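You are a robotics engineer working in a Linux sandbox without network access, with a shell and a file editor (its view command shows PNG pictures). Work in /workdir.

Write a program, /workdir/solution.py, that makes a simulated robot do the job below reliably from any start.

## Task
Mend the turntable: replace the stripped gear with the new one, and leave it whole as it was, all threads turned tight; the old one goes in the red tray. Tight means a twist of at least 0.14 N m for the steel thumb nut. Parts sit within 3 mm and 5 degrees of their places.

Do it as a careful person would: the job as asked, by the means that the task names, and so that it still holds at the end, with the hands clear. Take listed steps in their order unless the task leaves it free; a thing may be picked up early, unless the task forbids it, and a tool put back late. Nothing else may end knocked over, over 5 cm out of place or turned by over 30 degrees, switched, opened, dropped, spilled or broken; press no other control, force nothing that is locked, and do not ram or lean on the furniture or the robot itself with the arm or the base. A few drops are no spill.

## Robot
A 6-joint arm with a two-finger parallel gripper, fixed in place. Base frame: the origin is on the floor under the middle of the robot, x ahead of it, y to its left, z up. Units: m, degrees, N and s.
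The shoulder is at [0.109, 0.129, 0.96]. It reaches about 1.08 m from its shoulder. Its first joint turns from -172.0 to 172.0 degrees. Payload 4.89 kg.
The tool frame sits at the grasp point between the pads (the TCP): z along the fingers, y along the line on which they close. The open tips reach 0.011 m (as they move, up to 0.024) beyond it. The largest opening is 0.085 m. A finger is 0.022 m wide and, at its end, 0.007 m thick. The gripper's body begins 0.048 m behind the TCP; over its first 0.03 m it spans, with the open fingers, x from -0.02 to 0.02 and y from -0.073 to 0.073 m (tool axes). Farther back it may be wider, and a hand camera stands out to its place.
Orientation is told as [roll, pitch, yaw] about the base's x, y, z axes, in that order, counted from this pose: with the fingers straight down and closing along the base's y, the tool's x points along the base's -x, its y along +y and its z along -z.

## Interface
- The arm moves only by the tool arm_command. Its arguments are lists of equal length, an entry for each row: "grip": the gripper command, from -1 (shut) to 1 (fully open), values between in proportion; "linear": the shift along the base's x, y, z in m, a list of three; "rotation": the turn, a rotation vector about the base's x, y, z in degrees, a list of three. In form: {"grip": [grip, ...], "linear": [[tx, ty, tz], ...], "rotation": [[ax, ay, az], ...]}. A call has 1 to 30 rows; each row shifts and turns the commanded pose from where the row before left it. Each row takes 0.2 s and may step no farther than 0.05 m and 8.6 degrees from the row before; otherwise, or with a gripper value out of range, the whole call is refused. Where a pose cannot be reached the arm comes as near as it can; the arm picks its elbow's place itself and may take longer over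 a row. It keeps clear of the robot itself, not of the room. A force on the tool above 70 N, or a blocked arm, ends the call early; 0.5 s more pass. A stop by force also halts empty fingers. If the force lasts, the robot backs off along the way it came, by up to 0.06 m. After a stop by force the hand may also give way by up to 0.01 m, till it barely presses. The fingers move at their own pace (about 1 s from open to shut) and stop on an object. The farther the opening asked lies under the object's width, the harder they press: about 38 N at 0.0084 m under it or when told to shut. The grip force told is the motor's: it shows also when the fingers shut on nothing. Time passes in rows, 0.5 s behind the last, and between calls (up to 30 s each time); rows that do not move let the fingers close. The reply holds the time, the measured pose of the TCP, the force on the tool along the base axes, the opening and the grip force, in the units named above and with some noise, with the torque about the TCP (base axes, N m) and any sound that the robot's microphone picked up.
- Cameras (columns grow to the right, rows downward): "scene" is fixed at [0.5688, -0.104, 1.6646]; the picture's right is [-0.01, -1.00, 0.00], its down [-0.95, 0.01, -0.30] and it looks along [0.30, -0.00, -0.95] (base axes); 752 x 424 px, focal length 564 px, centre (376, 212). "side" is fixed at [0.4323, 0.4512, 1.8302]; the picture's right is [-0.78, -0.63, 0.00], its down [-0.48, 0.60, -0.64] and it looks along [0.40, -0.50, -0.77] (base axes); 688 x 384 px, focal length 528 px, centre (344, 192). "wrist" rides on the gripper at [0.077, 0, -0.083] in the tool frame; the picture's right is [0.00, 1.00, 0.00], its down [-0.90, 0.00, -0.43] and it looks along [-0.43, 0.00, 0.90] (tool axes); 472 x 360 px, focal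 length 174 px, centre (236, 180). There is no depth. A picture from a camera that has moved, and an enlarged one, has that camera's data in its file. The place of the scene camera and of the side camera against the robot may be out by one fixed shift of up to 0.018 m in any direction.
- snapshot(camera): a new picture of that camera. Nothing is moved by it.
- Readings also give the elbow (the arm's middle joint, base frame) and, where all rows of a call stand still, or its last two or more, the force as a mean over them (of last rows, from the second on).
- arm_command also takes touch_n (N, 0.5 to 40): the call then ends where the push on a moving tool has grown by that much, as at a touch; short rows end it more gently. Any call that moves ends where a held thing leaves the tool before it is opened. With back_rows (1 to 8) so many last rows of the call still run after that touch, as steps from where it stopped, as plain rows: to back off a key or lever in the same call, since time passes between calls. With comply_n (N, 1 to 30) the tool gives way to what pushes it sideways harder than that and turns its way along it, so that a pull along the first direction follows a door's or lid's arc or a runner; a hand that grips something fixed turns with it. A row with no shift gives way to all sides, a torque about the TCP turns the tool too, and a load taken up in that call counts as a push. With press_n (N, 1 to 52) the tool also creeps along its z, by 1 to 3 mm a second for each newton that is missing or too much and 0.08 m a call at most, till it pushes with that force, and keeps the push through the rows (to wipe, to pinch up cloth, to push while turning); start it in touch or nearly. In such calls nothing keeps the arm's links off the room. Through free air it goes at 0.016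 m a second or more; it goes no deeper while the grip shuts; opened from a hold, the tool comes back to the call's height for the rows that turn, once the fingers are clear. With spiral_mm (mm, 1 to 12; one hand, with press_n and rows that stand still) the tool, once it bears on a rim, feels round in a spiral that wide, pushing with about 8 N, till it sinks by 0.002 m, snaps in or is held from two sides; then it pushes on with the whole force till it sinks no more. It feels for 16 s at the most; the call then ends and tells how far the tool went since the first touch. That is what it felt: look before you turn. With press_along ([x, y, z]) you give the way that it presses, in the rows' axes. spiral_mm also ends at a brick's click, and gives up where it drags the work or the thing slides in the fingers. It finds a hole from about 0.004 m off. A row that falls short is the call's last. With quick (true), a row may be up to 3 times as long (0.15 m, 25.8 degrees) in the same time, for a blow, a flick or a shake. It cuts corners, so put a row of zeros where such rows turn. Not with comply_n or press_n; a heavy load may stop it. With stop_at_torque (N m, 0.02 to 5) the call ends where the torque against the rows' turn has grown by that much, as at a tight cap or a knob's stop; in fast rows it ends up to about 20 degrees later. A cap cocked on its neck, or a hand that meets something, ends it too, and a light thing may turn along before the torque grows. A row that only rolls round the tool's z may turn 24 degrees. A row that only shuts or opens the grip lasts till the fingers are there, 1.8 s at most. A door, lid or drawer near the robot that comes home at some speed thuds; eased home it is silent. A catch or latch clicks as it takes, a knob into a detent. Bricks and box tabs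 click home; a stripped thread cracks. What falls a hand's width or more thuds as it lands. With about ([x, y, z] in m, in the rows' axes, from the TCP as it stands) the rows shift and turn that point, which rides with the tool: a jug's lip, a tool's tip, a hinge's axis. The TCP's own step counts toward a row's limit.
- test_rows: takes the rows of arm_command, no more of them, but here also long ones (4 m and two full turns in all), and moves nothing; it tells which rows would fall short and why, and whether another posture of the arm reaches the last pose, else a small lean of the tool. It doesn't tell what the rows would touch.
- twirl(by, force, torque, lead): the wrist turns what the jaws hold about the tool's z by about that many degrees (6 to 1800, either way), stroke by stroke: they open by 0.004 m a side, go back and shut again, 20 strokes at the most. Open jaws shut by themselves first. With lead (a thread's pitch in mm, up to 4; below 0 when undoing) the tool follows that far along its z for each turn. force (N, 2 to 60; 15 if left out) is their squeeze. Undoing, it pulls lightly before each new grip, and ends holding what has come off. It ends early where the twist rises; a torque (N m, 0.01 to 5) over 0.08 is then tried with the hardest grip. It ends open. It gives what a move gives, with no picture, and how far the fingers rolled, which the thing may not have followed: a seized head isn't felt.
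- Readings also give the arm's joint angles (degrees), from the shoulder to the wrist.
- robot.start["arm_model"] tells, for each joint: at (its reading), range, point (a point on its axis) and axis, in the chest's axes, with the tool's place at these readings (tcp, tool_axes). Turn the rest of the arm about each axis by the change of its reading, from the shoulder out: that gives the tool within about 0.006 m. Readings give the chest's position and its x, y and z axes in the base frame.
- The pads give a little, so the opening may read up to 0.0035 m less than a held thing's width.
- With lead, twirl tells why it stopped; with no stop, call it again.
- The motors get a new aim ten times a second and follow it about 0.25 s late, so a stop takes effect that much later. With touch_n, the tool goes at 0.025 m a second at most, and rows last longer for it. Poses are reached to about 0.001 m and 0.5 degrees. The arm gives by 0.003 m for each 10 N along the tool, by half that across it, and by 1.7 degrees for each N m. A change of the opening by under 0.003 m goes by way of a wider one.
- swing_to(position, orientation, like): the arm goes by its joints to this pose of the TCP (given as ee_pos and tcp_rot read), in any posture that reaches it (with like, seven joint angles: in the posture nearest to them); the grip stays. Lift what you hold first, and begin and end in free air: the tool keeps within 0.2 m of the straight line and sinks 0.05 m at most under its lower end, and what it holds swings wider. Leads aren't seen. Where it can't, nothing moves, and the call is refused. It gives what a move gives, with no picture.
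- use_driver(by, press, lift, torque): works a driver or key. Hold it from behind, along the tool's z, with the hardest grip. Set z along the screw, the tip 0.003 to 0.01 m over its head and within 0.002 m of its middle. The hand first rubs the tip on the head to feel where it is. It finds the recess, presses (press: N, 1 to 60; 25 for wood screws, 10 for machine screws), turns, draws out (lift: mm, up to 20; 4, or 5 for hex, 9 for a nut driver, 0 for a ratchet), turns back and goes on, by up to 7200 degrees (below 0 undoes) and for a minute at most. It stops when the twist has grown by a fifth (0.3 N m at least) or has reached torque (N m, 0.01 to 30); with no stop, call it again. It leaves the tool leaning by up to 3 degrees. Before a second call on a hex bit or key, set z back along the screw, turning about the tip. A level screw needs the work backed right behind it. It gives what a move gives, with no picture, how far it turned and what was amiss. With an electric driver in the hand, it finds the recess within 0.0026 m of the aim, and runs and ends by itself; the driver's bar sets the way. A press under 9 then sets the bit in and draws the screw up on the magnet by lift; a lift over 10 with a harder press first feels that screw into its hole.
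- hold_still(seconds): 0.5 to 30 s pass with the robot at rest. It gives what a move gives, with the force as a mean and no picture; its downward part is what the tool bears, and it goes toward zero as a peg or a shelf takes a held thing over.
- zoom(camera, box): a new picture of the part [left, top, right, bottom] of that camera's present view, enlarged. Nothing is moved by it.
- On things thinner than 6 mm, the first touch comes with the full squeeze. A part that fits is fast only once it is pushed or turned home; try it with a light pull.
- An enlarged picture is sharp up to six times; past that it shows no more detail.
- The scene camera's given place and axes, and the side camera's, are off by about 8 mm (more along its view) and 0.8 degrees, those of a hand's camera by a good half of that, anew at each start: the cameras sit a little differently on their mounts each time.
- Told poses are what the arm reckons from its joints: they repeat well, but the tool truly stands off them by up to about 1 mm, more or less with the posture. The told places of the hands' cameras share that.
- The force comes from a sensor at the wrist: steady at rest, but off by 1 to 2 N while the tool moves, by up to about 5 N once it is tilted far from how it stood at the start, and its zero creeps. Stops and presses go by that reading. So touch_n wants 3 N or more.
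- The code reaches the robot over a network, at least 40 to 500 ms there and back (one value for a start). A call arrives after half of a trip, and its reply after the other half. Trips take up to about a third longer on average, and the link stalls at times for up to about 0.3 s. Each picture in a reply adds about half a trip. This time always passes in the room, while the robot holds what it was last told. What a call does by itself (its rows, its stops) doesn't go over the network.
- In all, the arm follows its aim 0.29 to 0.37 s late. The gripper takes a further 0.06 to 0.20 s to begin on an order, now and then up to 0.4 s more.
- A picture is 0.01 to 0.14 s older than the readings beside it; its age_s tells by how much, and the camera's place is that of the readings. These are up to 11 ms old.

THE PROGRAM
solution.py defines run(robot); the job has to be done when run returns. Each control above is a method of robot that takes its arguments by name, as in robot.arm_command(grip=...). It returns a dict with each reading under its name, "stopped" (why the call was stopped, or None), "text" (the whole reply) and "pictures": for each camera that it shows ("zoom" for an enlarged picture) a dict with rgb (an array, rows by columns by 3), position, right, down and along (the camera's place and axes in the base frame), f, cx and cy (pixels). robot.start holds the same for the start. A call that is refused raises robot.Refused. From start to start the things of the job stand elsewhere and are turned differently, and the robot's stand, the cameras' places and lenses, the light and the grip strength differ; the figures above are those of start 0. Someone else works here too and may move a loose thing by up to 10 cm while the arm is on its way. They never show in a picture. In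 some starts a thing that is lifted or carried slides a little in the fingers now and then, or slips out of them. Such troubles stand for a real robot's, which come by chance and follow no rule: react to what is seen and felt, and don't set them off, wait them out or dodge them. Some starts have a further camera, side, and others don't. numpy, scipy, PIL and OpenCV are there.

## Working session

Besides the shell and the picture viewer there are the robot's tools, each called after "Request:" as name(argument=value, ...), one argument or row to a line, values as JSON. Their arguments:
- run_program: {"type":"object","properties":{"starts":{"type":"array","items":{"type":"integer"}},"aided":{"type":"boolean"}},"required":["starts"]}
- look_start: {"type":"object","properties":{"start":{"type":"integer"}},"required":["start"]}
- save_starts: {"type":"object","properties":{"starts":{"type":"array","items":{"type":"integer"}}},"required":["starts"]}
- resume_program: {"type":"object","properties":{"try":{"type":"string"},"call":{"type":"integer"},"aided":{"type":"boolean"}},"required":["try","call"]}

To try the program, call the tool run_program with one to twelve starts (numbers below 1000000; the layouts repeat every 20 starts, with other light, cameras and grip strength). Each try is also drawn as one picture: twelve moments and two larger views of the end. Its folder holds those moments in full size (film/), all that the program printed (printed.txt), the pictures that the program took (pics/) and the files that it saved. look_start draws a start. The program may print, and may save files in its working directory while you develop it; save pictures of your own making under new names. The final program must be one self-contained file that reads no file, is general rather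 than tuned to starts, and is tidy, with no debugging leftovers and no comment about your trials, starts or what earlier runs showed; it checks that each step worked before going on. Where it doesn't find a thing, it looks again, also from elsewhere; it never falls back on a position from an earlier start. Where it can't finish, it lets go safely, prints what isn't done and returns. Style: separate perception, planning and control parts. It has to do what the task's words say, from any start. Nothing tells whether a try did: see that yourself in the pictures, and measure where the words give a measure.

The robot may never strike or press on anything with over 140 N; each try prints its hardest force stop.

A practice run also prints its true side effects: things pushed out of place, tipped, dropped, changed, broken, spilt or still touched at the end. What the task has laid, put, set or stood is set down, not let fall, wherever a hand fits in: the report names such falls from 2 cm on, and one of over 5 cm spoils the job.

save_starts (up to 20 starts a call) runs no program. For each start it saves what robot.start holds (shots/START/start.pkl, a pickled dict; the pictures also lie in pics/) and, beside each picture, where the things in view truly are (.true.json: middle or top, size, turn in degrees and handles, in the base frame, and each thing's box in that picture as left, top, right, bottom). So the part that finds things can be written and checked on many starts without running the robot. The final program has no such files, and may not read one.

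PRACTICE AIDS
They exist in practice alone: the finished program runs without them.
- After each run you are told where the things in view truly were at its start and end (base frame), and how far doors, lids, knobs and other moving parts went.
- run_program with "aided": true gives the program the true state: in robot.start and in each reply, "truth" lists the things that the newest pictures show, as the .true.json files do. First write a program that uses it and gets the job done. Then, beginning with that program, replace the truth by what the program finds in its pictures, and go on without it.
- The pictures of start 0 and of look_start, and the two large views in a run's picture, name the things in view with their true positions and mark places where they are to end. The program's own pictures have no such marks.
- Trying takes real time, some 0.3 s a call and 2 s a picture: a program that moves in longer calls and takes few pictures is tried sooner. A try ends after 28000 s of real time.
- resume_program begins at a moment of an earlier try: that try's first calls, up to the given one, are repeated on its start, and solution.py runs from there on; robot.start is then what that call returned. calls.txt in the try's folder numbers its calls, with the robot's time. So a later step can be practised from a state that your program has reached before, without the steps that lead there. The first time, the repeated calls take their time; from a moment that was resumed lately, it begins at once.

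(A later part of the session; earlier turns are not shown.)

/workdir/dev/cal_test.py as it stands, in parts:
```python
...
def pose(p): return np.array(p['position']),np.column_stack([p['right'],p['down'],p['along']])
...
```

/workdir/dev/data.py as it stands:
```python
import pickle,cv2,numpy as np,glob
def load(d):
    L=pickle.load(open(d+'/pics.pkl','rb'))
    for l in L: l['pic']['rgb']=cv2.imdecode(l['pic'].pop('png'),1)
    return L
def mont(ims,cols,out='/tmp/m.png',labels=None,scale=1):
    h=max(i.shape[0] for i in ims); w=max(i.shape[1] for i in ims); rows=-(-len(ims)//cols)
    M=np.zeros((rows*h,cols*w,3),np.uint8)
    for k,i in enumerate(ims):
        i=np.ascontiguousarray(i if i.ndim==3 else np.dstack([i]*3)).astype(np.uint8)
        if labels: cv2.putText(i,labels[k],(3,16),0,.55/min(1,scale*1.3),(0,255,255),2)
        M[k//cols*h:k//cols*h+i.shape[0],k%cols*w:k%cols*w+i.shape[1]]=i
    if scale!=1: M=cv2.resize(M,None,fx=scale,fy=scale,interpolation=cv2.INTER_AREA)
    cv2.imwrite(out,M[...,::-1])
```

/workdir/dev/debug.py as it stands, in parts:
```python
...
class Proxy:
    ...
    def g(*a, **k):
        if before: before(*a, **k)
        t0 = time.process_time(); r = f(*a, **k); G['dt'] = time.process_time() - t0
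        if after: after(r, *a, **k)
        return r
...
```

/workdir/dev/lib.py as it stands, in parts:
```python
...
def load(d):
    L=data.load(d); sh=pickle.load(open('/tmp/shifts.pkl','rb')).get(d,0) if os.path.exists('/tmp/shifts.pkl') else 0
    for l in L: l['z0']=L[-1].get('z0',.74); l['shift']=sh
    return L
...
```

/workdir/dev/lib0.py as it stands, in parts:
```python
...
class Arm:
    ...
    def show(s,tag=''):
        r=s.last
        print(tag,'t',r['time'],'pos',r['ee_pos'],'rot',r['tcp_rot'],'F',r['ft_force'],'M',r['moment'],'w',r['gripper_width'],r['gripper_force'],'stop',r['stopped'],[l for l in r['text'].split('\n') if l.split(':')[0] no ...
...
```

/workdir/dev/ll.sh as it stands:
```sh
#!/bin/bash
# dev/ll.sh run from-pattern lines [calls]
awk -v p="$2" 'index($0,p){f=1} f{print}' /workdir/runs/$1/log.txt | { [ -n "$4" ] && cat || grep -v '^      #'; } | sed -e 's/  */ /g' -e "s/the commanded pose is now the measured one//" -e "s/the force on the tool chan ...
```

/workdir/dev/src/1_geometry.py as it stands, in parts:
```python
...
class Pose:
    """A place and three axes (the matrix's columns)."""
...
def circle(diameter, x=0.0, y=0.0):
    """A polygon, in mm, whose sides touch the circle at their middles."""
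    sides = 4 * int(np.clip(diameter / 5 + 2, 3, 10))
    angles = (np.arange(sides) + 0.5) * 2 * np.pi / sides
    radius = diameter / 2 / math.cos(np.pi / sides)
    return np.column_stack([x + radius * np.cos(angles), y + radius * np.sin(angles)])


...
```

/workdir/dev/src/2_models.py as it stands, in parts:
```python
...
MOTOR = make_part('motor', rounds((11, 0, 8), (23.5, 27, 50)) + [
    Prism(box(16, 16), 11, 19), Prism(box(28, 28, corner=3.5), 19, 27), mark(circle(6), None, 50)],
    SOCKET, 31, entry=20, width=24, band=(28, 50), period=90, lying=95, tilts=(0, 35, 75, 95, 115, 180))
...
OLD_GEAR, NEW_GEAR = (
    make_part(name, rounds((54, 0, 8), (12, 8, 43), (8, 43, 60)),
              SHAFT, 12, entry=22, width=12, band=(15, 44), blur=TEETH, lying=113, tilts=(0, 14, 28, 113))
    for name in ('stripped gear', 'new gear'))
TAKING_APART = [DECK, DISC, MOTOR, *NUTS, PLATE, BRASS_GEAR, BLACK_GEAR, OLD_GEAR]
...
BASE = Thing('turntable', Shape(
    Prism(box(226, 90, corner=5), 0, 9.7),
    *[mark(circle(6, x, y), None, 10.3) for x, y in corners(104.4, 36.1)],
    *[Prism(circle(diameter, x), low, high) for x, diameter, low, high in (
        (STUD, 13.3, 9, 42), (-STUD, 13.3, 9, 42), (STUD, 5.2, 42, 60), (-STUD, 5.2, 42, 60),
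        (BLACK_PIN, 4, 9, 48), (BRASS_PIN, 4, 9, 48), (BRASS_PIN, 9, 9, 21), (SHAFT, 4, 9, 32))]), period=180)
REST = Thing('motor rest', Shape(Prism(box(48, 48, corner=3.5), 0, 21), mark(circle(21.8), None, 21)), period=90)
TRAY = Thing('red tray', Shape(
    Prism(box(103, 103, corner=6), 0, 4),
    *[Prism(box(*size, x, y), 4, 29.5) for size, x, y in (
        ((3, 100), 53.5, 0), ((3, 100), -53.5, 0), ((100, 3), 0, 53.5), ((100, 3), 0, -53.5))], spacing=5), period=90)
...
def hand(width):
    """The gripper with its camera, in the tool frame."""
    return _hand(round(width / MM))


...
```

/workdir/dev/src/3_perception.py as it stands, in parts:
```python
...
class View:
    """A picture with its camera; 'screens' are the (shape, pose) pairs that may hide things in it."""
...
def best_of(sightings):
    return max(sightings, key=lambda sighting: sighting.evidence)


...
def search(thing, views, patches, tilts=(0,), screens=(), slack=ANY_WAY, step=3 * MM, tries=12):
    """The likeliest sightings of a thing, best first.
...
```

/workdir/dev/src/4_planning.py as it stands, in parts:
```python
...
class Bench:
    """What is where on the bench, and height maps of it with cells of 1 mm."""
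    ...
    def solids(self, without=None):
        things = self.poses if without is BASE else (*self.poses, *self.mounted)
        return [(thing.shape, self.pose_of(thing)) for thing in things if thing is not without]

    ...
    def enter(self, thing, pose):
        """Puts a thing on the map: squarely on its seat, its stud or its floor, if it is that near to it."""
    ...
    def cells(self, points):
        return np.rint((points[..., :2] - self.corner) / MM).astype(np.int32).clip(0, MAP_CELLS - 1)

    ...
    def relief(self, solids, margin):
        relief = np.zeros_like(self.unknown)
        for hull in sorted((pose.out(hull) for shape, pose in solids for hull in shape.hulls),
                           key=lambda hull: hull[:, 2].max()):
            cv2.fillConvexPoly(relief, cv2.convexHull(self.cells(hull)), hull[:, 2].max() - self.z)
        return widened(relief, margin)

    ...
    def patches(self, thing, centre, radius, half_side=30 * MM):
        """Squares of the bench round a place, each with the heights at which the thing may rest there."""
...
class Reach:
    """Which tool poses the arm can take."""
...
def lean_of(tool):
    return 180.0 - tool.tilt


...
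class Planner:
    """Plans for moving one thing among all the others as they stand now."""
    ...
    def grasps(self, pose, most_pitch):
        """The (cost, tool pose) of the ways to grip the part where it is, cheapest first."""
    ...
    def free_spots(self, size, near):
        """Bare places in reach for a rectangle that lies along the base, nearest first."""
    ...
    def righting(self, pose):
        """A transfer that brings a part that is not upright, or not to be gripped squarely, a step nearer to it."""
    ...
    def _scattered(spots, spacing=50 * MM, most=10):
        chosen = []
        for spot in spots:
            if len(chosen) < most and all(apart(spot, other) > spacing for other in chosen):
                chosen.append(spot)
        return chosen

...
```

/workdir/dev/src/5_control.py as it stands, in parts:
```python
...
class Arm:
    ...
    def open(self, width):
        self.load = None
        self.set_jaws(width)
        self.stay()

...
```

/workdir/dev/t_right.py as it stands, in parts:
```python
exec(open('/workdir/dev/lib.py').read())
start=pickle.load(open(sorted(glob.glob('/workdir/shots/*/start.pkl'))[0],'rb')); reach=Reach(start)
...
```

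```bash
cd /workdir; dev/ll.sh 019_start92 "== fitting the thumb nut at the deck" 16 c | tail -14; echo ...; dev/ll.sh 019_start92 "look[121]" 40 c
```

```text
 # 395 737.1 15 d[-13.4 152.2 0. ] r[-41.9 27.8 -54. ] [0.7264, 0.0213, 0.8649] [0.4, -45.0, -150.1] F [-0.1, 0.5, 0.5] w 0.0356 
 look[96] thumb nut at the deck share 0.56 n 38 shift [ 1.9 1. -0. ] spin -0.0 | true-est [-1.3 -0.2 -0.5] yaw -0.0 tilt 180/0
 # 397 738.3 1 d[2. 0.9 0. ] r[ 0.1 0. -0.1] [0.7289, 0.0215, 0.8652] [0.3, -45.0, -150.0] F [0.0, 0.2, 0.4] w 0.0356 
 # 398 742.9 19 d[ 0. 0. -93.5] r[0. 0. 0.] [0.7288, 0.0218, 0.7713] [0.2, -45.1, -150.5] F [0.1, 0.5, 0.8] w 0.0356 {'touch_n': 6} 
 look[97] thumb nut at the deck share 0.43 n 22 shift [ 5. 2.7 -0. ] spin -0.0 | true-est [-6.3 -2.8 -0.5] yaw -0.0 tilt 180/0
 # 400 744.1 1 d[5. 2.7 0.1] r[0. 0. 0.1] [0.7332, 0.0249, 0.7713] [0.2, -45.1, -150.5] F [-0.5, 0.5, 0.3] w 0.0356 
 # 401 745.7 1 d[0. 0. 0.] r[0. 0. 0.] [0.7332, 0.0251, 0.7716] [0.2, -45.1, -150.0] F [0.3, 0.9, 1.3] w 0.0 ['mean force: [-0.2, 0.66, 0.99]']
 # 402 747.3 1 d[0. 0. 0.] r[0. 0. 0.] [0.7332, 0.0251, 0.7716] [0.2, -45.1, -150.0] F [0.0, 0.5, 0.6] w 0.036 ['mean force: [-0.08, 0.6, 0.58]']
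 SETBACK the fingers did not close on it 747.3 # 402
 # 403 751.6 17 d[ -8.3 -4.8 103.5] r[ 41.9 -27.7 54.1] [0.7255, 0.0198, 0.8752] [0.0, -0.2, -89.8] F [-0.6, 0.6, 0.1] w 0.0079 
 # 405 755.2 13 d[-0.1 0. -0.1] r[ 0. 0. 90.] [0.7253, 0.0199, 0.875] [0.0, -0.1, 0.3] F [-0.4, 0.7, 0.0] w 0.0079 
 # 407 760.5 21 d[0. 0. 0.] r[ 0. 0. 150.] [0.7252, 0.02, 0.8753] [0.1, -0.1, 150.3] F [-0.7, 0.7, 0.2] w 0.0079 
 search[100] thumb nut at the deck 0s 
 [713.8 14.2 739. ] tilt 2 yaw -0 share 0.80 n 44 | true-est [5.1 2.9 0.5] yaw 0.0 tilt 180/2
...
 look[121] thumb nut at the deck share 0.67 n 53 shift [ 0.5 0.4 -0. ] spin -0.0 | true-est [-0.6 0.1 -0.5] yaw -0.0 tilt 180/0
 # 472 909.7 1 d[0.4 0.4 0. ] r[ 0. 0. -0.1] [0.7075, 0.0104, 0.8648] [-0.2, -19.9, -119.8] F [-0.9, 0.2, -0.3] w 0.036 
 # 473 914.5 20 d[ 0. 0. -95.9] r[0. 0. 0.] [0.7072, 0.0109, 0.7691] [-0.2, -19.9, -119.8] F [-1.1, 0.1, 0.2] w 0.036 {'touch_n': 6} 
 look[122] thumb nut at the deck share 0.45 n 49 shift [ 1.1 1.4 -0. ] spin -0.0 | true-est [-1.7 -1.3 -0.5] yaw -0.0 tilt 180/0
 # 475 915.7 1 d[1.3 1.4 0. ] r[-0.1 0. 0. ] [0.709, 0.0125, 0.7694] [-0.2, -19.9, -119.8] F [-1.0, -0.1, -0.2] w 0.036 
 # 476 917.3 1 d[0. 0. 0.] r[0. 0. 0.] [0.709, 0.0126, 0.7695] [-0.2, -19.9, -119.8] F [-0.4, -0.2, -0.2] w 0.022 ['mean force: [-0.66, -0.25, -0.19]']
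 # 477 920.3 11 d[ 0. 0. 50.8] r[0. 0. 0.] [0.7095, 0.0122, 0.8199] [-0.2, -19.8, -119.9] F [-0.8, 0.1, -1.0] w 0.022 {'touch_n': 7} 
 # 478 926.3 26 d[-52.6 2.9 -15.8] r[ 26.1 -19.6 163.4] [0.6568, 0.0149, 0.804] [0.3, -20.2, 45.8] F [-1.5, -0.2, -1.0] w 0.022 
 grip[123] thumb nut at the deck ok share 0.60 across 1.0 d [-2.4 0. 2.2] 5.7 | true-est [ 1.8 2.4 -0. ] yaw -0.0 tilt 179/0
 # 480 927.5 1 d[-0.1 0.1 0. ] r[-0.1 0. 0.1] [0.6567, 0.0151, 0.8038] [0.1, -19.7, 46.3] F [-1.4, 0.1, -1.2] w 0.022 
 # 481 929.3 5 d[ 0. 0. -24.6] r[0. 0. 0.] [0.6569, 0.0151, 0.7799] [0.1, -19.8, 46.3] F [-1.4, -0.4, -0.7] w 0.022 {'touch_n': 5} 
 # 482 931.7 15 d[ -0.1 0. -22.1] r[0. 0. 0.] [0.6564, 0.015, 0.7695] [0.1, -19.8, 46.3] F [-1.7, -0.3, -0.6] w 0.022 {'touch_n': 4} ["stopped in row 9: touch; the commanded pose now lies on
 set_down 0.0
 # 483 933.1 1 d[0. 0. 0.] r[0. 0. 0.] [0.6564, 0.015, 0.7694] [0.1, -19.8, 46.3] F [-1.6, -0.1, -0.9] w 0.0364 ['mean force: [-1.62, -0.09, -0.7]']
 enter thumb nut at the deck [660. 18.8 740. ] tilt 0 yaw -270 
 # 484 934.4 3 d[ 0. 0. 95.5] r[0. 0. 0.] [0.6559, 0.0155, 0.8646] [-0.1, -19.9, 46.2] F [-1.3, -0.3, -1.8] w 0.0364 
 # 485 935.9 3 d[0.1 0. 0.1] r[ 0.1 -0.1 -0.1] [0.6559, 0.0155, 0.8647] [0.0, -19.9, 46.3] F [-1.3, -0.1, -1.5] w 0.0364 
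 look[124] thumb nut at the deck share 0.68 n 53 shift [ 0.4 0.9 -0. ] spin -0.0 | true-est [ 1.7 1.3 34.5] yaw -0.0 tilt 179/0
 pick thumb nut at the deck [660.3 19.7 766. ] yaw -90 lean 0 -> [740. -38.7 822. ] yaw -90 lean 0
 # 487 941.4 22 d[3.8 4.4 0. ] r[ 1.9 30.9 -133.3] [0.6603, 0.0201, 0.865] [0.3, -0.1, -90.0] F [-1.0, -0.2, -0.3] w 0.0364 
 look[125] thumb nut at the deck share 0.76 n 53 shift [0.9 1. 0. ] spin -0.0 | true-est [ 0.7 0.3 34.5] yaw -0.0 tilt 179/0
 # 489 942.6 1 d[1. 1. 0.] r[0. 0. 0.] [0.6615, 0.021, 0.8652] [0.3, -0.1, -89.9] F [-1.1, -0.4, -0.5] w 0.0364 
 # 490 947.4 20 d[ 0. 0. -99.] r[0. 0. 0.] [0.6615, 0.021, 0.7664] [0.3, -0.1, -89.9] F [-1.4, -0.1, -0.3] w 0.0364 {'touch_n': 6} 
 look[126] thumb nut at the deck share 0.58 n 53 shift [ 0.4 0.2 -0. ] spin -0.0 | true-est [ 0.3 0.2 34.5] yaw -0.0 tilt 179/0
 # 492 948.6 1 d[ 0.4 0.1 -0.1] r[0. 0.1 0. ] [0.6616, 0.0211, 0.7657] [-0.2, 0.1, -89.9] F [-0.9, -0.2, 0.2] w 0.0364 
 # 493 950.2 1 d[0. 0. 0.] r[0. 0. 0.] [0.6616, 0.0212, 0.7659] [-0.2, 0.1, -89.9] F [-0.9, -0.2, -0.3] w 0.022 ['mean force: [-0.96, -0.25, -0.17]']
 # 494 952.4 7 d[ 0. 0. 33.9] r[0. 0. 0.] [0.6623, 0.0209, 0.7998] [-0.2, 0.1, -89.9] F [-1.0, 0.1, -1.1] w 0.022 {'touch_n': 7} 
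 # 495 954.4 6 d[ 78.1 -59.1 40. ] r[ 0. -0.1 0. ] [0.7393, -0.0385, 0.8396] [0.1, 0.0, -89.9] F [-1.1, 0.2, -0.9] w 0.022 
 look[127] turntable share 0.61 n 394 shift [ 0.4 -0.1 0. ] spin 0.2 | true-est [-0.5 1.2 -0. ] yaw -0.2 tilt 0/0
 # 497 955.8 1 d[0.3 0. 0.1] r[0. 0. 0.2] [0.7402, -0.0385, 0.8395] [0.1, 0.0, -89.9] F [-1.2, 0.1, -0.7] w 0.022 
 grip[128] thumb nut at the deck ok share 0.50 across 0.4 d [-2.4 0.1 3.5] 0.5 | true-est [-0.2 -0.1 -0.1] yaw 0.0 tilt 180/0
 # 499 957.0 1 d[0. 0. 0.] r[0. 0. 0.] [0.7402, -0.0385, 0.8396] [0.1, 0.0, -89.9] F [-1.1, 0.2, -0.9] w 0.022 ['mean force: [-1.09, -0.1, -0.9]']
 # 500 960.0 11 d[0. 0. 0.] r[ 0. 0. 243.3] [0.7402, -0.0385, 0.8399] [0.0, -0.1, 153.3] F [-1.0, -0.1, -0.9] w 0.022 
 # 501 961.4 3 d[0. 0. 0.] r[0. 0. 0.] [0.7403, -0.0385, 0.84] [0.0, -0.1, 153.2] F [-1.1, 0.0, -1.0] w 0.022 ['mean force: [-1.09, -0.04, -1.06]']
 # 502 962.4 1 d[ 0. 0. -2.] r[0. 0. 0.] [0.7404, -0.0386, 0.8377] [0.0, -0.1, 153.2] F [-0.8, -0.1, -1.2] w 0.022 {'touch_n': 6} 
 # 503 965.3 11 d[ 0. 0. -21.] r[0. 0. 0.] [0.7403, -0.0385, 0.8169] [0.0, -0.1, 153.7] F [-0.9, -0.6, -0.4] w 0.022 {'touch_n': 5} 
 insert False [ 0.2 -0.2 -5. ]
 SETBACK it does not go home 965.3 # 503
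 # 504 967.6 5 d[ 0. 0. 23.] r[0. 0. 0.] [0.7401, -0.0382, 0.8397] [0.0, -0.1, 153.7] F [-0.9, -0.5, -1.3] w 0.022 {'touch_n': 7} 
 # 505 974.4 30 d[-80.3 57.1 -40. ] r[ -0.1 -0.1 -243.4] [0.6596, 0.019, 0.8001] [0.0, -0.3, -89.6] F [-0.5, -0.5, -0.9] w 0.022 
```

```bash
cd /workdir; cat > dev/show.py <<'E'
# dev/show.py run idx...  -> /tmp/m.png
import sys,pickle,cv2,numpy as np
P=pickle.load(open(f'/workdir/runs/{sys.argv[1]}/pics.pkl','rb')); ims=[]
for i in sys.argv[2:]:
    im=cv2.imdecode(P[int(i)]['pic']['png'],1); im=cv2.resize(im,(472,360),interpolation=cv2.INTER_CUBIC); cv2.putText(im,i,(4,20),0,.7,(255,255,0),2); ims.append(im)
while len(ims)%4 and len(ims)>4: ims.append(ims[0]*0)
from PIL import Image
Image.fromarray(np.vstack([np.hstack(ims[k:k+4]) for k in range(0,len(ims),4)])).save('/tmp/m.png')
E
python dev/show.py 019_start92 96 97 117 126 128 27 39 125
```

```text
(no output)
```

View /tmp/m.png

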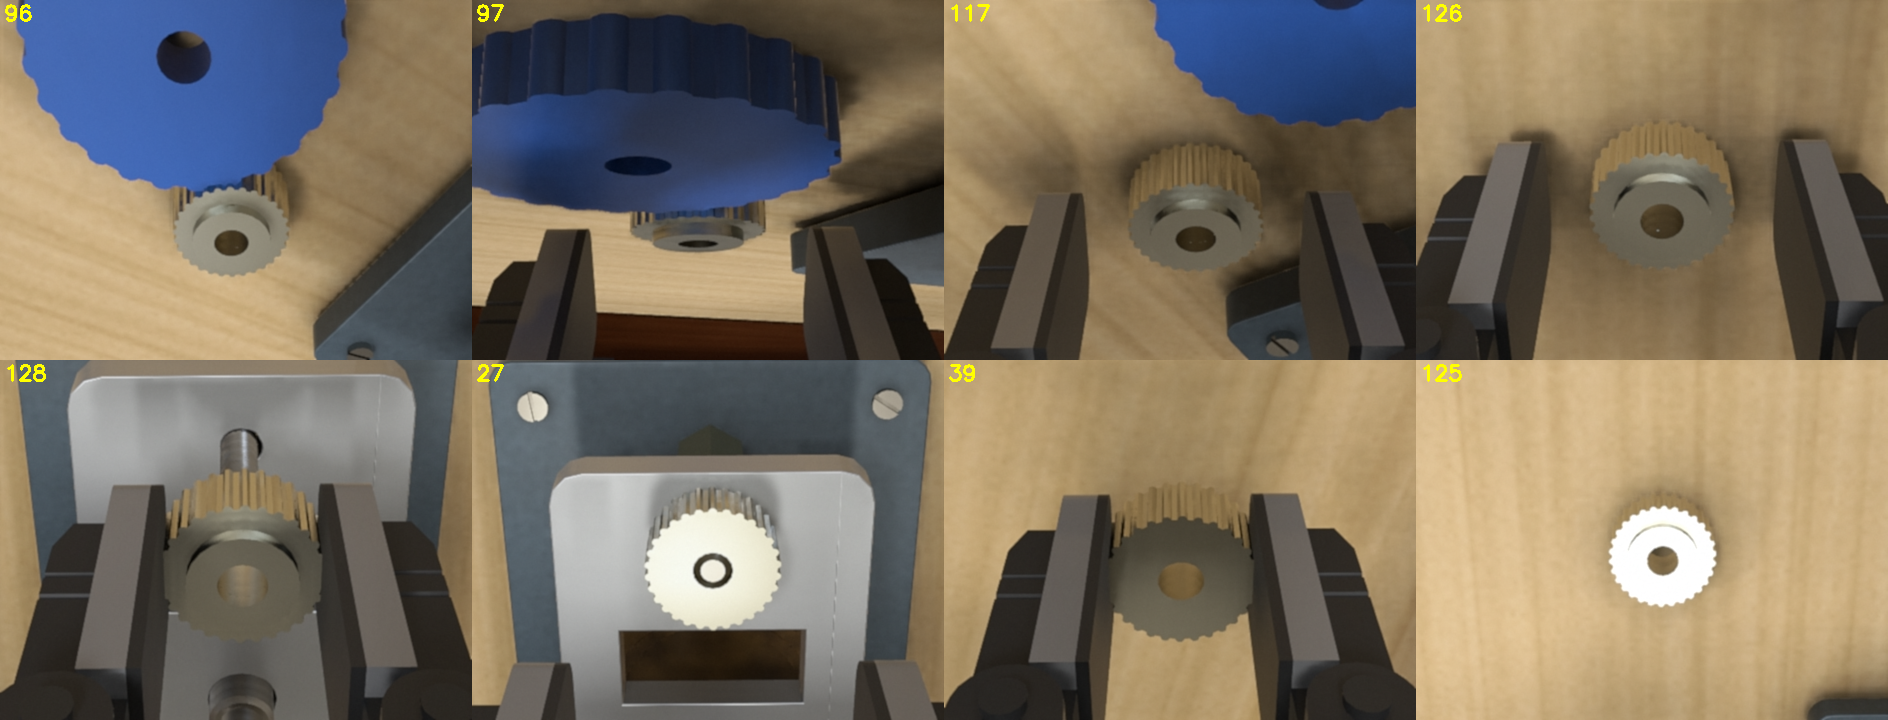

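```bash
cd /workdir; dev/ll.sh 019_start94 "== taking off the motor" 34; echo; dev/ll.sh 019_start86 "== taking off the motor" 40
```

```text
== taking off the motor 131.2 # 65
 pick motor [ 839.3 -128.5 825.9] yaw -60 lean 5 -> [ 963.5 -158.8 796.9] yaw -59 lean 5
 look[21] turntable share 0.81 n 632 shift [-0. -0.2 -0. ] spin 0.0 | true-est [ 0.1 0.1 -0.2] yaw -0.0 tilt 0/0
 look[22] motor share 0.78 n 108 shift [ 0.1 -0.2 0. ] spin 0.4 | true-est [-0.1 -0.2 -0.2] yaw -0.4 tilt 0/0
 DROP motor [-70.6 -87.9 34.3] # 73
 SETBACK it slipped out of the fingers 149.1 # 75
 search[25] motor 2s 
 [ 923.7 -151.1 746.1] tilt 67 yaw -197 share 0.62 n 99 | true-est [ 0.3 -0.9 -0.7] yaw -0.7 tilt 66/67 
 [ 919.8 -144. 745.6] tilt 92 yaw -115 share 0.17 n 115 | true-est [-7.3 21.7 10.2] yaw 6.8 tilt 66/92
 enter motor [ 923.7 -151.1 746.1] tilt 67 yaw 74 
 look[26] motor share 0.65 n 138 shift [ 0.1 0.3 -0. ] spin -0.0 | true-est [ 0.2 -1.1 -0.7] yaw -1.8 tilt 66/67
 set_down -4.4
 drag [ 0. -25. -0.]
 search[29] motor 2s 
 [ 927.6 -173.1 747.7] tilt 72 yaw -197 share 0.67 n 122 | true-est [ 0.1 -0.8 -0.6] yaw -0.2 tilt 70/72
 enter motor [ 927.6 -173.1 747.7] tilt 72 yaw 73 
 look[30] motor share 0.66 n 139 shift [-0.1 -0.1 -0. ] spin -0.1 | true-est [ 0.2 -0.8 -0.6] yaw -0.2 tilt 70/72
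 set_down -4.3
 drag [ 0. -25. -0.]
 search[33] motor 2s 
 [ 929.1 -195.7 748. ] tilt 73 yaw -197 share 0.68 n 118 | true-est [-0.2 -0.1 -0.4] yaw -0.3 tilt 72/73
 enter motor [ 929.1 -195.7 748. ] tilt 73 yaw 73 
 look[34] motor share 0.66 n 139 shift [-0.1 0. -0. ] spin -0.2 | true-est [-0.1 -0.3 -0.4] yaw 0.1 tilt 72/73
 set_down -3.9
 drag [ 0. -25. -0.]
 search[37] motor 1s 
 [ 934. -214.9 757.2] tilt 97 yaw -194 share 0.63 n 111 | true-est [ 0.1 -1.1 0. ] yaw 0.1 tilt 96/97
 enter motor [ 934. -214.9 757.2] tilt 97 yaw -104 
 look[38] motor share 0.61 n 119 shift [-0.4 -0.4 -0. ] spin -0.3 | true-est [ 0.4 -0.8 0. ] yaw 0.8 tilt 96/97
 set_down -0.7
 drag [ 0. -25. -0.]
 search[41] motor 1s 
 [ 930.6 -237.1 757.1] tilt 97 yaw -194 share 0.63 n 115 | true-est [ 0.4 -1.1 0. ] yaw -0.6 tilt 96/97
 enter motor [ 930.6 -237.1 757.1] tilt 97 yaw -103 

== taking off the motor 161.6 # 66
 pick motor [ 790.5 -130.4 824.6] yaw -0 lean 0 -> [ 916.3 -161.4 795.6] yaw -90 lean 0
 look[23] turntable share 0.73 n 823 shift [ 0. 0.1 -0. ] spin 0.1 | true-est [-0.6 0.7 0.3] yaw -0.0 tilt 0/0
 look[24] motor share 0.84 n 103 shift [ 0. 0. -0.] spin 0.0 | true-est [-0.6 0.3 0.3] yaw -0.0 tilt 0/0
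 DROP motor [ -78.2 -116.3 35. ] # 74
 SETBACK it slipped out of the fingers 184.2 # 76
 search[27] motor 2s 
 [ 927.4 -161.3 743.8] tilt 82 yaw 89 share 0.37 n 55 | true-est [31.3 35.5 6.5] yaw 13.5 tilt 96/82 
 [ 923.8 -186.1 750.1] tilt 90 yaw 87 share 0.28 n 44 | true-est [33.9 60.2 3.8] yaw 16.0 tilt 96/90
 search[30] motor 20s 
 [954.4 -77.6 756.4] tilt 96 yaw -77 share 0.51 n 122 | true-est [-1. 0.8 0.3] yaw -0.1 tilt 96/96 
 [777. -74.7 779.7] tilt 113 yaw 2 share 0.35 n 15 | true-est [159.1 -27. -15.7] yaw 11.4 tilt 96/113 
 [ 998.7 -182.3 794. ] tilt 173 yaw -1 share 0.25 n 99 | true-est [-40.2 84.3 -15.2] yaw 14.4 tilt 96/173
 search[33] motor 1s 
 [954.2 -77.5 756.9] tilt 97 yaw -77 share 0.57 n 122 | true-est [-0.7 0.7 0. ] yaw 0.2 tilt 96/97
 enter motor [954.2 -77.5 756.9] tilt 97 yaw -173 
 pick motor [ 960.8 -106.3 767.5] yaw -77 lean 18 -> [920.5 145. 767.6] yaw -90 lean 20
 look[34] motor share 0.64 n 124 shift [-0.1 0.1 -0. ] spin -0.4 | true-est [-0.5 0.6 0. ] yaw 6.2 tilt 96/97
 SETBACK the fingers met something on the way to it 265.7 # 99
 search[37] motor 1s 
 [954.1 -77.5 756.7] tilt 97 yaw -77 share 0.57 n 122 | true-est [-0.7 0.7 0.3] yaw 0.2 tilt 96/97
 enter motor [954.1 -77.5 756.7] tilt 97 yaw -174 
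 pick motor [ 960.8 -106.3 767.5] yaw -77 lean 18 -> [920.5 145. 767.9] yaw -90 lean 20
 look[38] motor share 0.63 n 124 shift [ 0.1 0.1 -0. ] spin -0.4 | true-est [-0.6 0.6 0.3] yaw 7.6 tilt 96/97
 SETBACK the fingers met something on the way to it 298.2 # 110
 search[41] motor 1s 
 [954.2 -77.5 757. ] tilt 97 yaw -77 share 0.57 n 121 | true-est [-0.7 0.7 0. ] yaw 0.2 tilt 96/97
 enter motor [954.2 -77.5 757. ] tilt 97 yaw -175 
 pick motor [ 960.8 -106.4 767.5] yaw -77 lean 18 -> [920.5 145. 767.7] yaw -90 lean 20
 look[42] motor share 0.63 n 124 shift [ 0.2 0.3 -0. ] spin -0.4 | true-est [-0.8 0.4 0. ] yaw 8.1 tilt 96/97
 SETBACK the fingers met something on the way to it 330.3 # 121
 search[45] motor 1s 
 [954.1 -77.5 756.9] tilt 97 yaw -77 share 0.57 n 122 | true-est [-0.6 0.7 0. ] yaw 0.3 tilt 96/97
 enter motor [954.1 -77.5 756.9] tilt 97 yaw -177 
 pick motor [ 960.7 -106.4 767.5] yaw -77 lean 18 -> [920.5 145. 767.7] yaw -90 lean 20
 look[46] motor share 0.63 n 124 shift [ 0.2 0.3 -0. ] spin -0.3 | true-est [-0.7 0.4 0. ] yaw 10.5 tilt 96/97
 SETBACK the fingers met something on the way to it 362.5 # 132
 search[49] motor 1s 
 [ 940. -137.8 748.5] tilt 91 yaw 57 share 0.22 n 122 | true-est [-47.5 11.8 101.1] yaw -28.1 tilt 115/91 
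 [1007.9 -103.8 754.3] tilt 99 yaw -179 share 0.21 n 111 | true-est [-77.2 -0.7 98.5] yaw 27.6 tilt 115/99 
```

```bash
cd /workdir; W=260 dev/ll.sh 019_start86 "look[34]" 6 c;  W=260 dev/ll.sh 019_start86 "look[46]" 12 c; python dev/show.py 019_start86 31 32 33 34 46 47 48 49
```

```text
 look[34] motor share 0.64 n 124 shift [-0.1 0.1 -0. ] spin -0.4 | true-est [-0.5 0.6 0. ] yaw 6.2 tilt 96/97
 # 98 260.9 1 d[-0.2 0.1 0. ] r[ 0. 0. -0.4] [0.9606, -0.1064, 0.865] [0.1, -18.3, -77.7] F [0.1, -0.1, 0.0] w 0.0385 
 # 99 265.7 20 d[ 0. 0. -97.3] r[0. 0. 0.] [0.9603, -0.1064, 0.777] [0.1, -18.3, -77.7] F [-0.1, 0.0, -0.1] w 0.0385 {'touch_n': 6} ["stopped in row 20: touch; the commanded pose now lies on the row's line, as far along as the tool got"]
 SETBACK the fingers met something on the way to it 265.7 # 99
 # 100 269.2 12 d[-31.1 9.2 97.7] r[16.2 11.3 46.7] [0.929, -0.0974, 0.8754] [-0.2, 0.0, -30.1] F [0.0, 0.3, 0.2] w 0.0067 
 # 102 273.3 13 d[-29.7 3.4 -0.1] r[ 0. -0.1 -89.9] [0.8996, -0.0937, 0.8753] [0.1, 0.1, -120.1] F [-0.9, 0.3, 0.1] w 0.0067 
 look[46] motor share 0.63 n 124 shift [ 0.2 0.3 -0. ] spin -0.3 | true-est [-0.7 0.4 0. ] yaw 10.5 tilt 96/97
 # 131 357.5 1 d[ 0.1 0.3 -0.2] r[ 0. 0. -0.3] [0.9605, -0.1055, 0.8644] [-0.2, -18.3, -77.1] F [0.0, 0.1, 0.7] w 0.038 
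 # 132 362.5 20 d[ 0. 0. -97.2] r[0. 0. 0.] [0.9606, -0.1064, 0.7732] [-0.1, -18.3, -77.1] F [0.1, -0.1, 0.4] w 0.038 {'touch_n': 6} ["stopped in row 20: touch; the commanded pose now lies on the row's line, as far along as the tool got"]
 SETBACK the fingers met something on the way to it 362.5 # 132
 # 133 366.2 13 d[-31.2 9.2 101.5] r[16.2 11.3 46.7] [0.9296, -0.0967, 0.8751] [0.0, 0.0, -30.1] F [-0.1, -0.6, 0.1] w 0.028 
 # 135 370.2 13 d[-29.8 3.3 -0.1] r[ 0. 0. -90.] [0.8999, -0.0932, 0.8748] [0.0, 0.0, -120.0] F [-0.8, 0.4, -0.6] w 0.028 
 # 137 377.6 30 d[ 0. -0.1 0. ] r[ 0. 0. 232.] [0.8997, -0.0933, 0.875] [0.2, -0.3, 112.0] F [-1.2, 0.1, -0.3] w 0.028 
 # 138 378.9 2 d[0. 0. 0.] r[0. 0. 8.] [0.8997, -0.0933, 0.8743] [0.2, -0.3, 119.8] F [-0.1, 0.2, -0.6] w 0.028 
 search[49] motor 1s 
 [ 940. -137.8 748.5] tilt 91 yaw 57 share 0.22 n 122 | true-est [-47.5 11.8 101.1] yaw -28.1 tilt 115/91 
 [1007.9 -103.8 754.3] tilt 99 yaw -179 share 0.21 n 111 | true-est [-77.2 -0.7 98.5] yaw 27.6 tilt 115/99 
 [934.4 -77.8 742.7] tilt 74 yaw -2 share 0.20 n 114 | true-est [-52.4 -26.4 99.4] yaw 31.1 tilt 115/74
```

View /tmp/m.png

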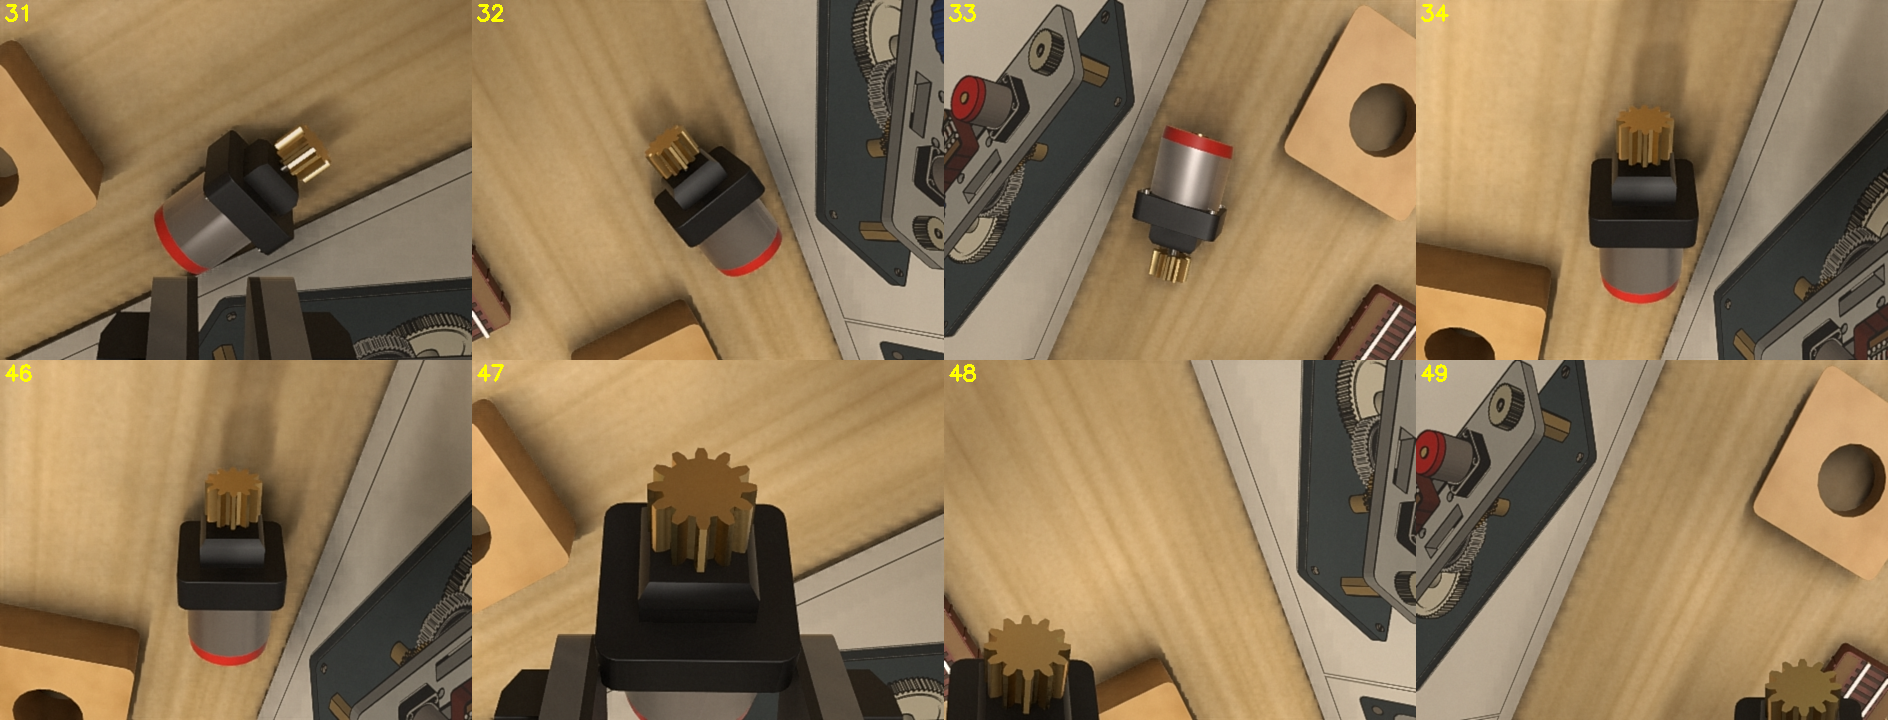

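```bash
cd /workdir; dev/ll.sh 019_start99 "== taking off the stripped gear" 30; cat >> dev/lib.py <<'E'
THINGS={t.name:t for t in [*TAKING_APART,NEW_GEAR,BASE,REST,TRAY]}
_PICS={}
def pics(run):
    if run not in _PICS: _PICS[run]=pickle.load(open(f'/workdir/runs/{run}/pics.pkl','rb'))
    return _PICS[run]
def bench_at(run,i):
    l=pics(run)[i]; b=Bench(Pose(*l['poses']['turntable'])); b.z=l['z']; b.poses={THINGS[k]:Pose(*v) for k,v in l['poses'].items()}; b.mounted=[THINGS[k] for k in l['mounted']]
    u=np.load(f'/workdir/runs/{run}/unknown.npz'); b.unknown=u['unknown']; b.corner=u['corner']
    for k,v in l.get('reserved',{}).items(): b.reserved[THINGS[k]]=Pose(*v)
    return b
def view_at(run,i):
    l=pics(run)[i]; p=dict(l['pic']); p['rgb']=cv2.imdecode(p['png'],1); T=Pose(*l['tool']); S=[(hand(l['w']),T)]
    if l['load']: S.append((THINGS[l['load'][0]].shape,T@Pose(*l['load'][1:])))
    return View(p,T@Pose(*l['mount']),S)
REACH=Reach(pickle.load(open(sorted(glob.glob('/workdir/shots/*/start.pkl'))[0],'rb')))
def map_image(b,extra=(),half=330):
    rel=b.relief(b.solids(),0); im=np.full(rel.shape+(3,),40,np.uint8); im[b.unknown>0]=(120,60,60); im[b.unknown>.02]=(190,70,70); im[rel>0]=(90,140,220)
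    for P,col in extra:
        for c in b.cells(P): cv2.circle(im,c.tolist(),1,col,-1)
    return im[550-half:550+half,550-half:550+half].transpose(1,0,2)[::-1,::-1]
def save(*ims):
    from PIL import Image; Image.fromarray(np.hstack(ims)).save('/tmp/m.png')
E
cat > /tmp/a.py <<'E'
exec(open('/workdir/dev/lib.py').read())
ims=[]
for run,i,th in (('019_start94',42,MOTOR),('019_start99',-1,OLD_GEAR)):
    b=bench_at(run,i); 
    if th not in b.poses:
        V=[view_at(run,j) for j in (-3,-2,-1)]; g=np.array([.928,-.329,b.z]); s=best_of(search(th,V,b.patches(th,g,0,.024),th.tilts,b.solids(th))); b.enter(th,s.pose); print(s.share,s.pose.tilt)
    p=b.poses[th]; pl=Planner(b,REACH,th); g=pl.grasps(p,180); print(run,len(g),[(round(c,1),round(lean_of(t))) for c,t in g[:8]])
    sp=pl._scattered(pl.free_spots((2*th.shape.radius+.04,)*2,p.at)); print(np.array(sp)[:,:2].tolist() if 0 else [tuple((s[:2]*1e3).astype(int).tolist()) for s in sp]); t0=time.time(); print(pl.righting(p),time.time()-t0)
    ims.append(map_image(b,[(np.array(sp),(255,255,0))]))
save(*ims)
E
python /tmp/a.py
```

```text
== taking off the stripped gear 656.1 # 283
 pick stripped gear [790.4 -42.4 792.6] yaw -90 lean 0 -> [ 743.6 -305.2 784.6] yaw -90 lean 0
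 look[63] turntable share 0.66 n 472 shift [ 0. -0.1 -0. ] spin 0.0 | true-est [-0.3 -0.1 0.6] yaw 0.1 tilt 0/0
 look[64] stripped gear share 0.57 n 127 shift [ 0. -0.5 -0. ] spin 0.0 | true-est [-0.5 0.1 1.6] yaw 0.0 tilt 0/0
 DROP stripped gear [-85.4 21.4 73.6] # 291
 SETBACK it slipped out of the fingers 676.7 # 293
 search[67] stripped gear 2s 
 [ 772.6 -168.5 811.6] tilt 10 yaw -206 share 0.26 n 110 | true-est [1.9 0.3 3.9] yaw -0.0 tilt 8/10
 search[70] stripped gear 16s 
 [680.5 -39.3 737.7] tilt 5 yaw -0 share 0.47 n 48 | true-est [ 91.8 -128.2 122.4] yaw -0.0 tilt 8/5 
 [ 916.8 -156.2 780.9] tilt 14 yaw -232 share 0.35 n 7 | true-est [-143. -15.7 79.9] yaw -0.0 tilt 8/14 
 [ 899.6 -271.7 755. ] tilt 34 yaw -209 share 0.27 n 26 | true-est [-115.6 96.4 110.2] yaw 0.0 tilt 8/34
 search[73] stripped gear 1s 
 [682.7 -40.1 748.4] tilt 26 yaw -193 share 0.20 n 130 | true-est [ 8.2 -1. 69.6] yaw 0.0 tilt 7/26
 search[76] stripped gear 2s 
 [ 915.8 -159.5 745.2] tilt 19 yaw -206 share 0.22 n 58 | true-est [-22.6 5.4 70.4] yaw 0.0 tilt 7/19
 search[79] stripped gear 2s 
 [ 895.2 -263.4 814.8] tilt 20 yaw -99 share 0.31 n 71 | true-est [0.5 6.9 2. ] yaw 0.0 tilt 7/20
 search[82] stripped gear 8s 
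 [680.7 -38.1 738.3] tilt 3 yaw -0 share 0.57 n 36 | true-est [ -92. -127. 120.8] yaw 0.0 tilt 7/3 
 [ 738.6 -150.3 772.4] tilt 116 yaw -180 share 0.21 n 47 | true-est [-121.6 -15.9 129.8] yaw -0.0 tilt 7/116 
 [ 585.4 -166. 746.9] tilt 8 yaw -0 share 0.12 n 101 | true-est [ 0.4 0.7 112.4] yaw 0.0 tilt 7/8
 search[85] stripped gear 1s 
 [682.7 -39.8 747.6] tilt 23 yaw -193 share 0.21 n 127 | true-est [ 9.1 -1. 69.9] yaw -0.0 tilt 7/23
 search[88] stripped gear 2s 
 [ 720.9 -160. 756.3] tilt 24 yaw -81 share 0.16 n 123 | true-est [-3.3 21.5 61.2] yaw 0.0 tilt 6/24 
 [ 682.1 -173.5 776.7] tilt 114 yaw 31 share 0.14 n 87 | true-est [15.7 9. 80.5] yaw 0.0 tilt 6/114
 search[91] stripped gear 12s 
 [ 903.4 -277.9 736.4] tilt 3 yaw 0 share 0.32 n 61 | true-est [-13.4 124.2 123.6] yaw 0.0 tilt 6/3 
 [1007.4 -23. 747.5] tilt 15 yaw -104 share 0.21 n 107 | true-est [-113.3 -125.4 113.5] yaw 0.0 tilt 6/15 
019_start94 5 [(np.float64(23.3), 17), (np.float64(24.0), 12), (np.float64(25.4), 2), (np.float64(26.8), 3), (np.float64(28.5), 8)]
[(809, 99), (759, 99), (819, 149), (769, 149), (829, 199), (779, 199), (729, 179), (799, 249), (739, 229), (759, 279)]
Transfer(pick=<__main__.Pose object at 0x7fdaeb2bdaf0>, grip=<__main__.Pose object at 0x7fdaeb2bddf0>, target=<__main__.Pose object at 0x7fdaeb2bdc70>) 0.5014383792877197
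0.5706256153653163 120.94308840233118
019_start99 16 [(np.float64(33.9), 9), (np.float64(35.7), 14), (np.float64(35.9), 9), (np.float64(37.4), 19), (np.float64(37.6), 14), (np.float64(39.2), 24), (np.float64(39.4), 19), (np.float64(41.0), 29)]
[]
None 0.20429539680480957Traceback (most recent call last):
  File "/tmp/a.py", line 9, in <module>
    ims.append(map_image(b,[(np.array(sp),(255,255,0))]))
               ~~~~~~~~~^^^^^^^^^^^^^^^^^^^^^^^^^^^^^^^^
  File "<string>", line 81, in map_image
  File "/workdir/dev/src/4_planning.py", line 90, in cells
    return np.rint((points[..., :2] - self.corner) / MM).astype(np.int32).clip(0, MAP_CELLS - 1)
                    ~~~~~~~~~~~~~~~~^~~~~~~~~~~~~
ValueError: operands could not be broadcast together with shapes (0,) (2,) 
```

View /tmp/m.png

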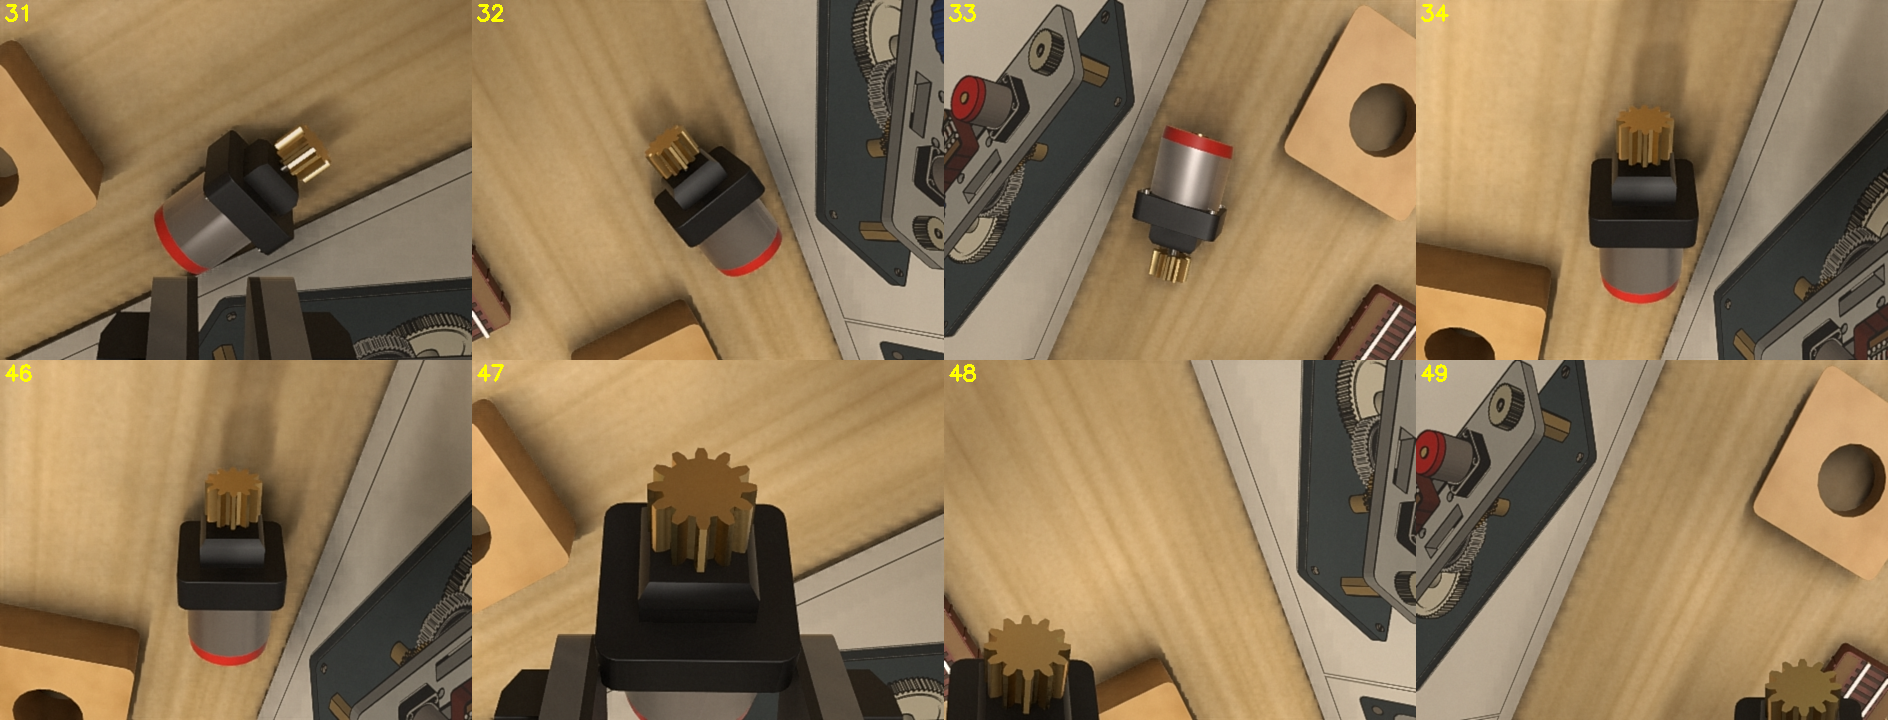

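```bash
cd /workdir; sed -i 's/ims.append(map_image(b,\[(np.array(sp),(255,255,0))\]))/ims.append(map_image(b,[(np.array(pl.free_spots((.05,.05),p.at)),(255,255,0))],420))/' /tmp/a.py; python /tmp/a.py >/dev/null
```

```text
(no output)
```

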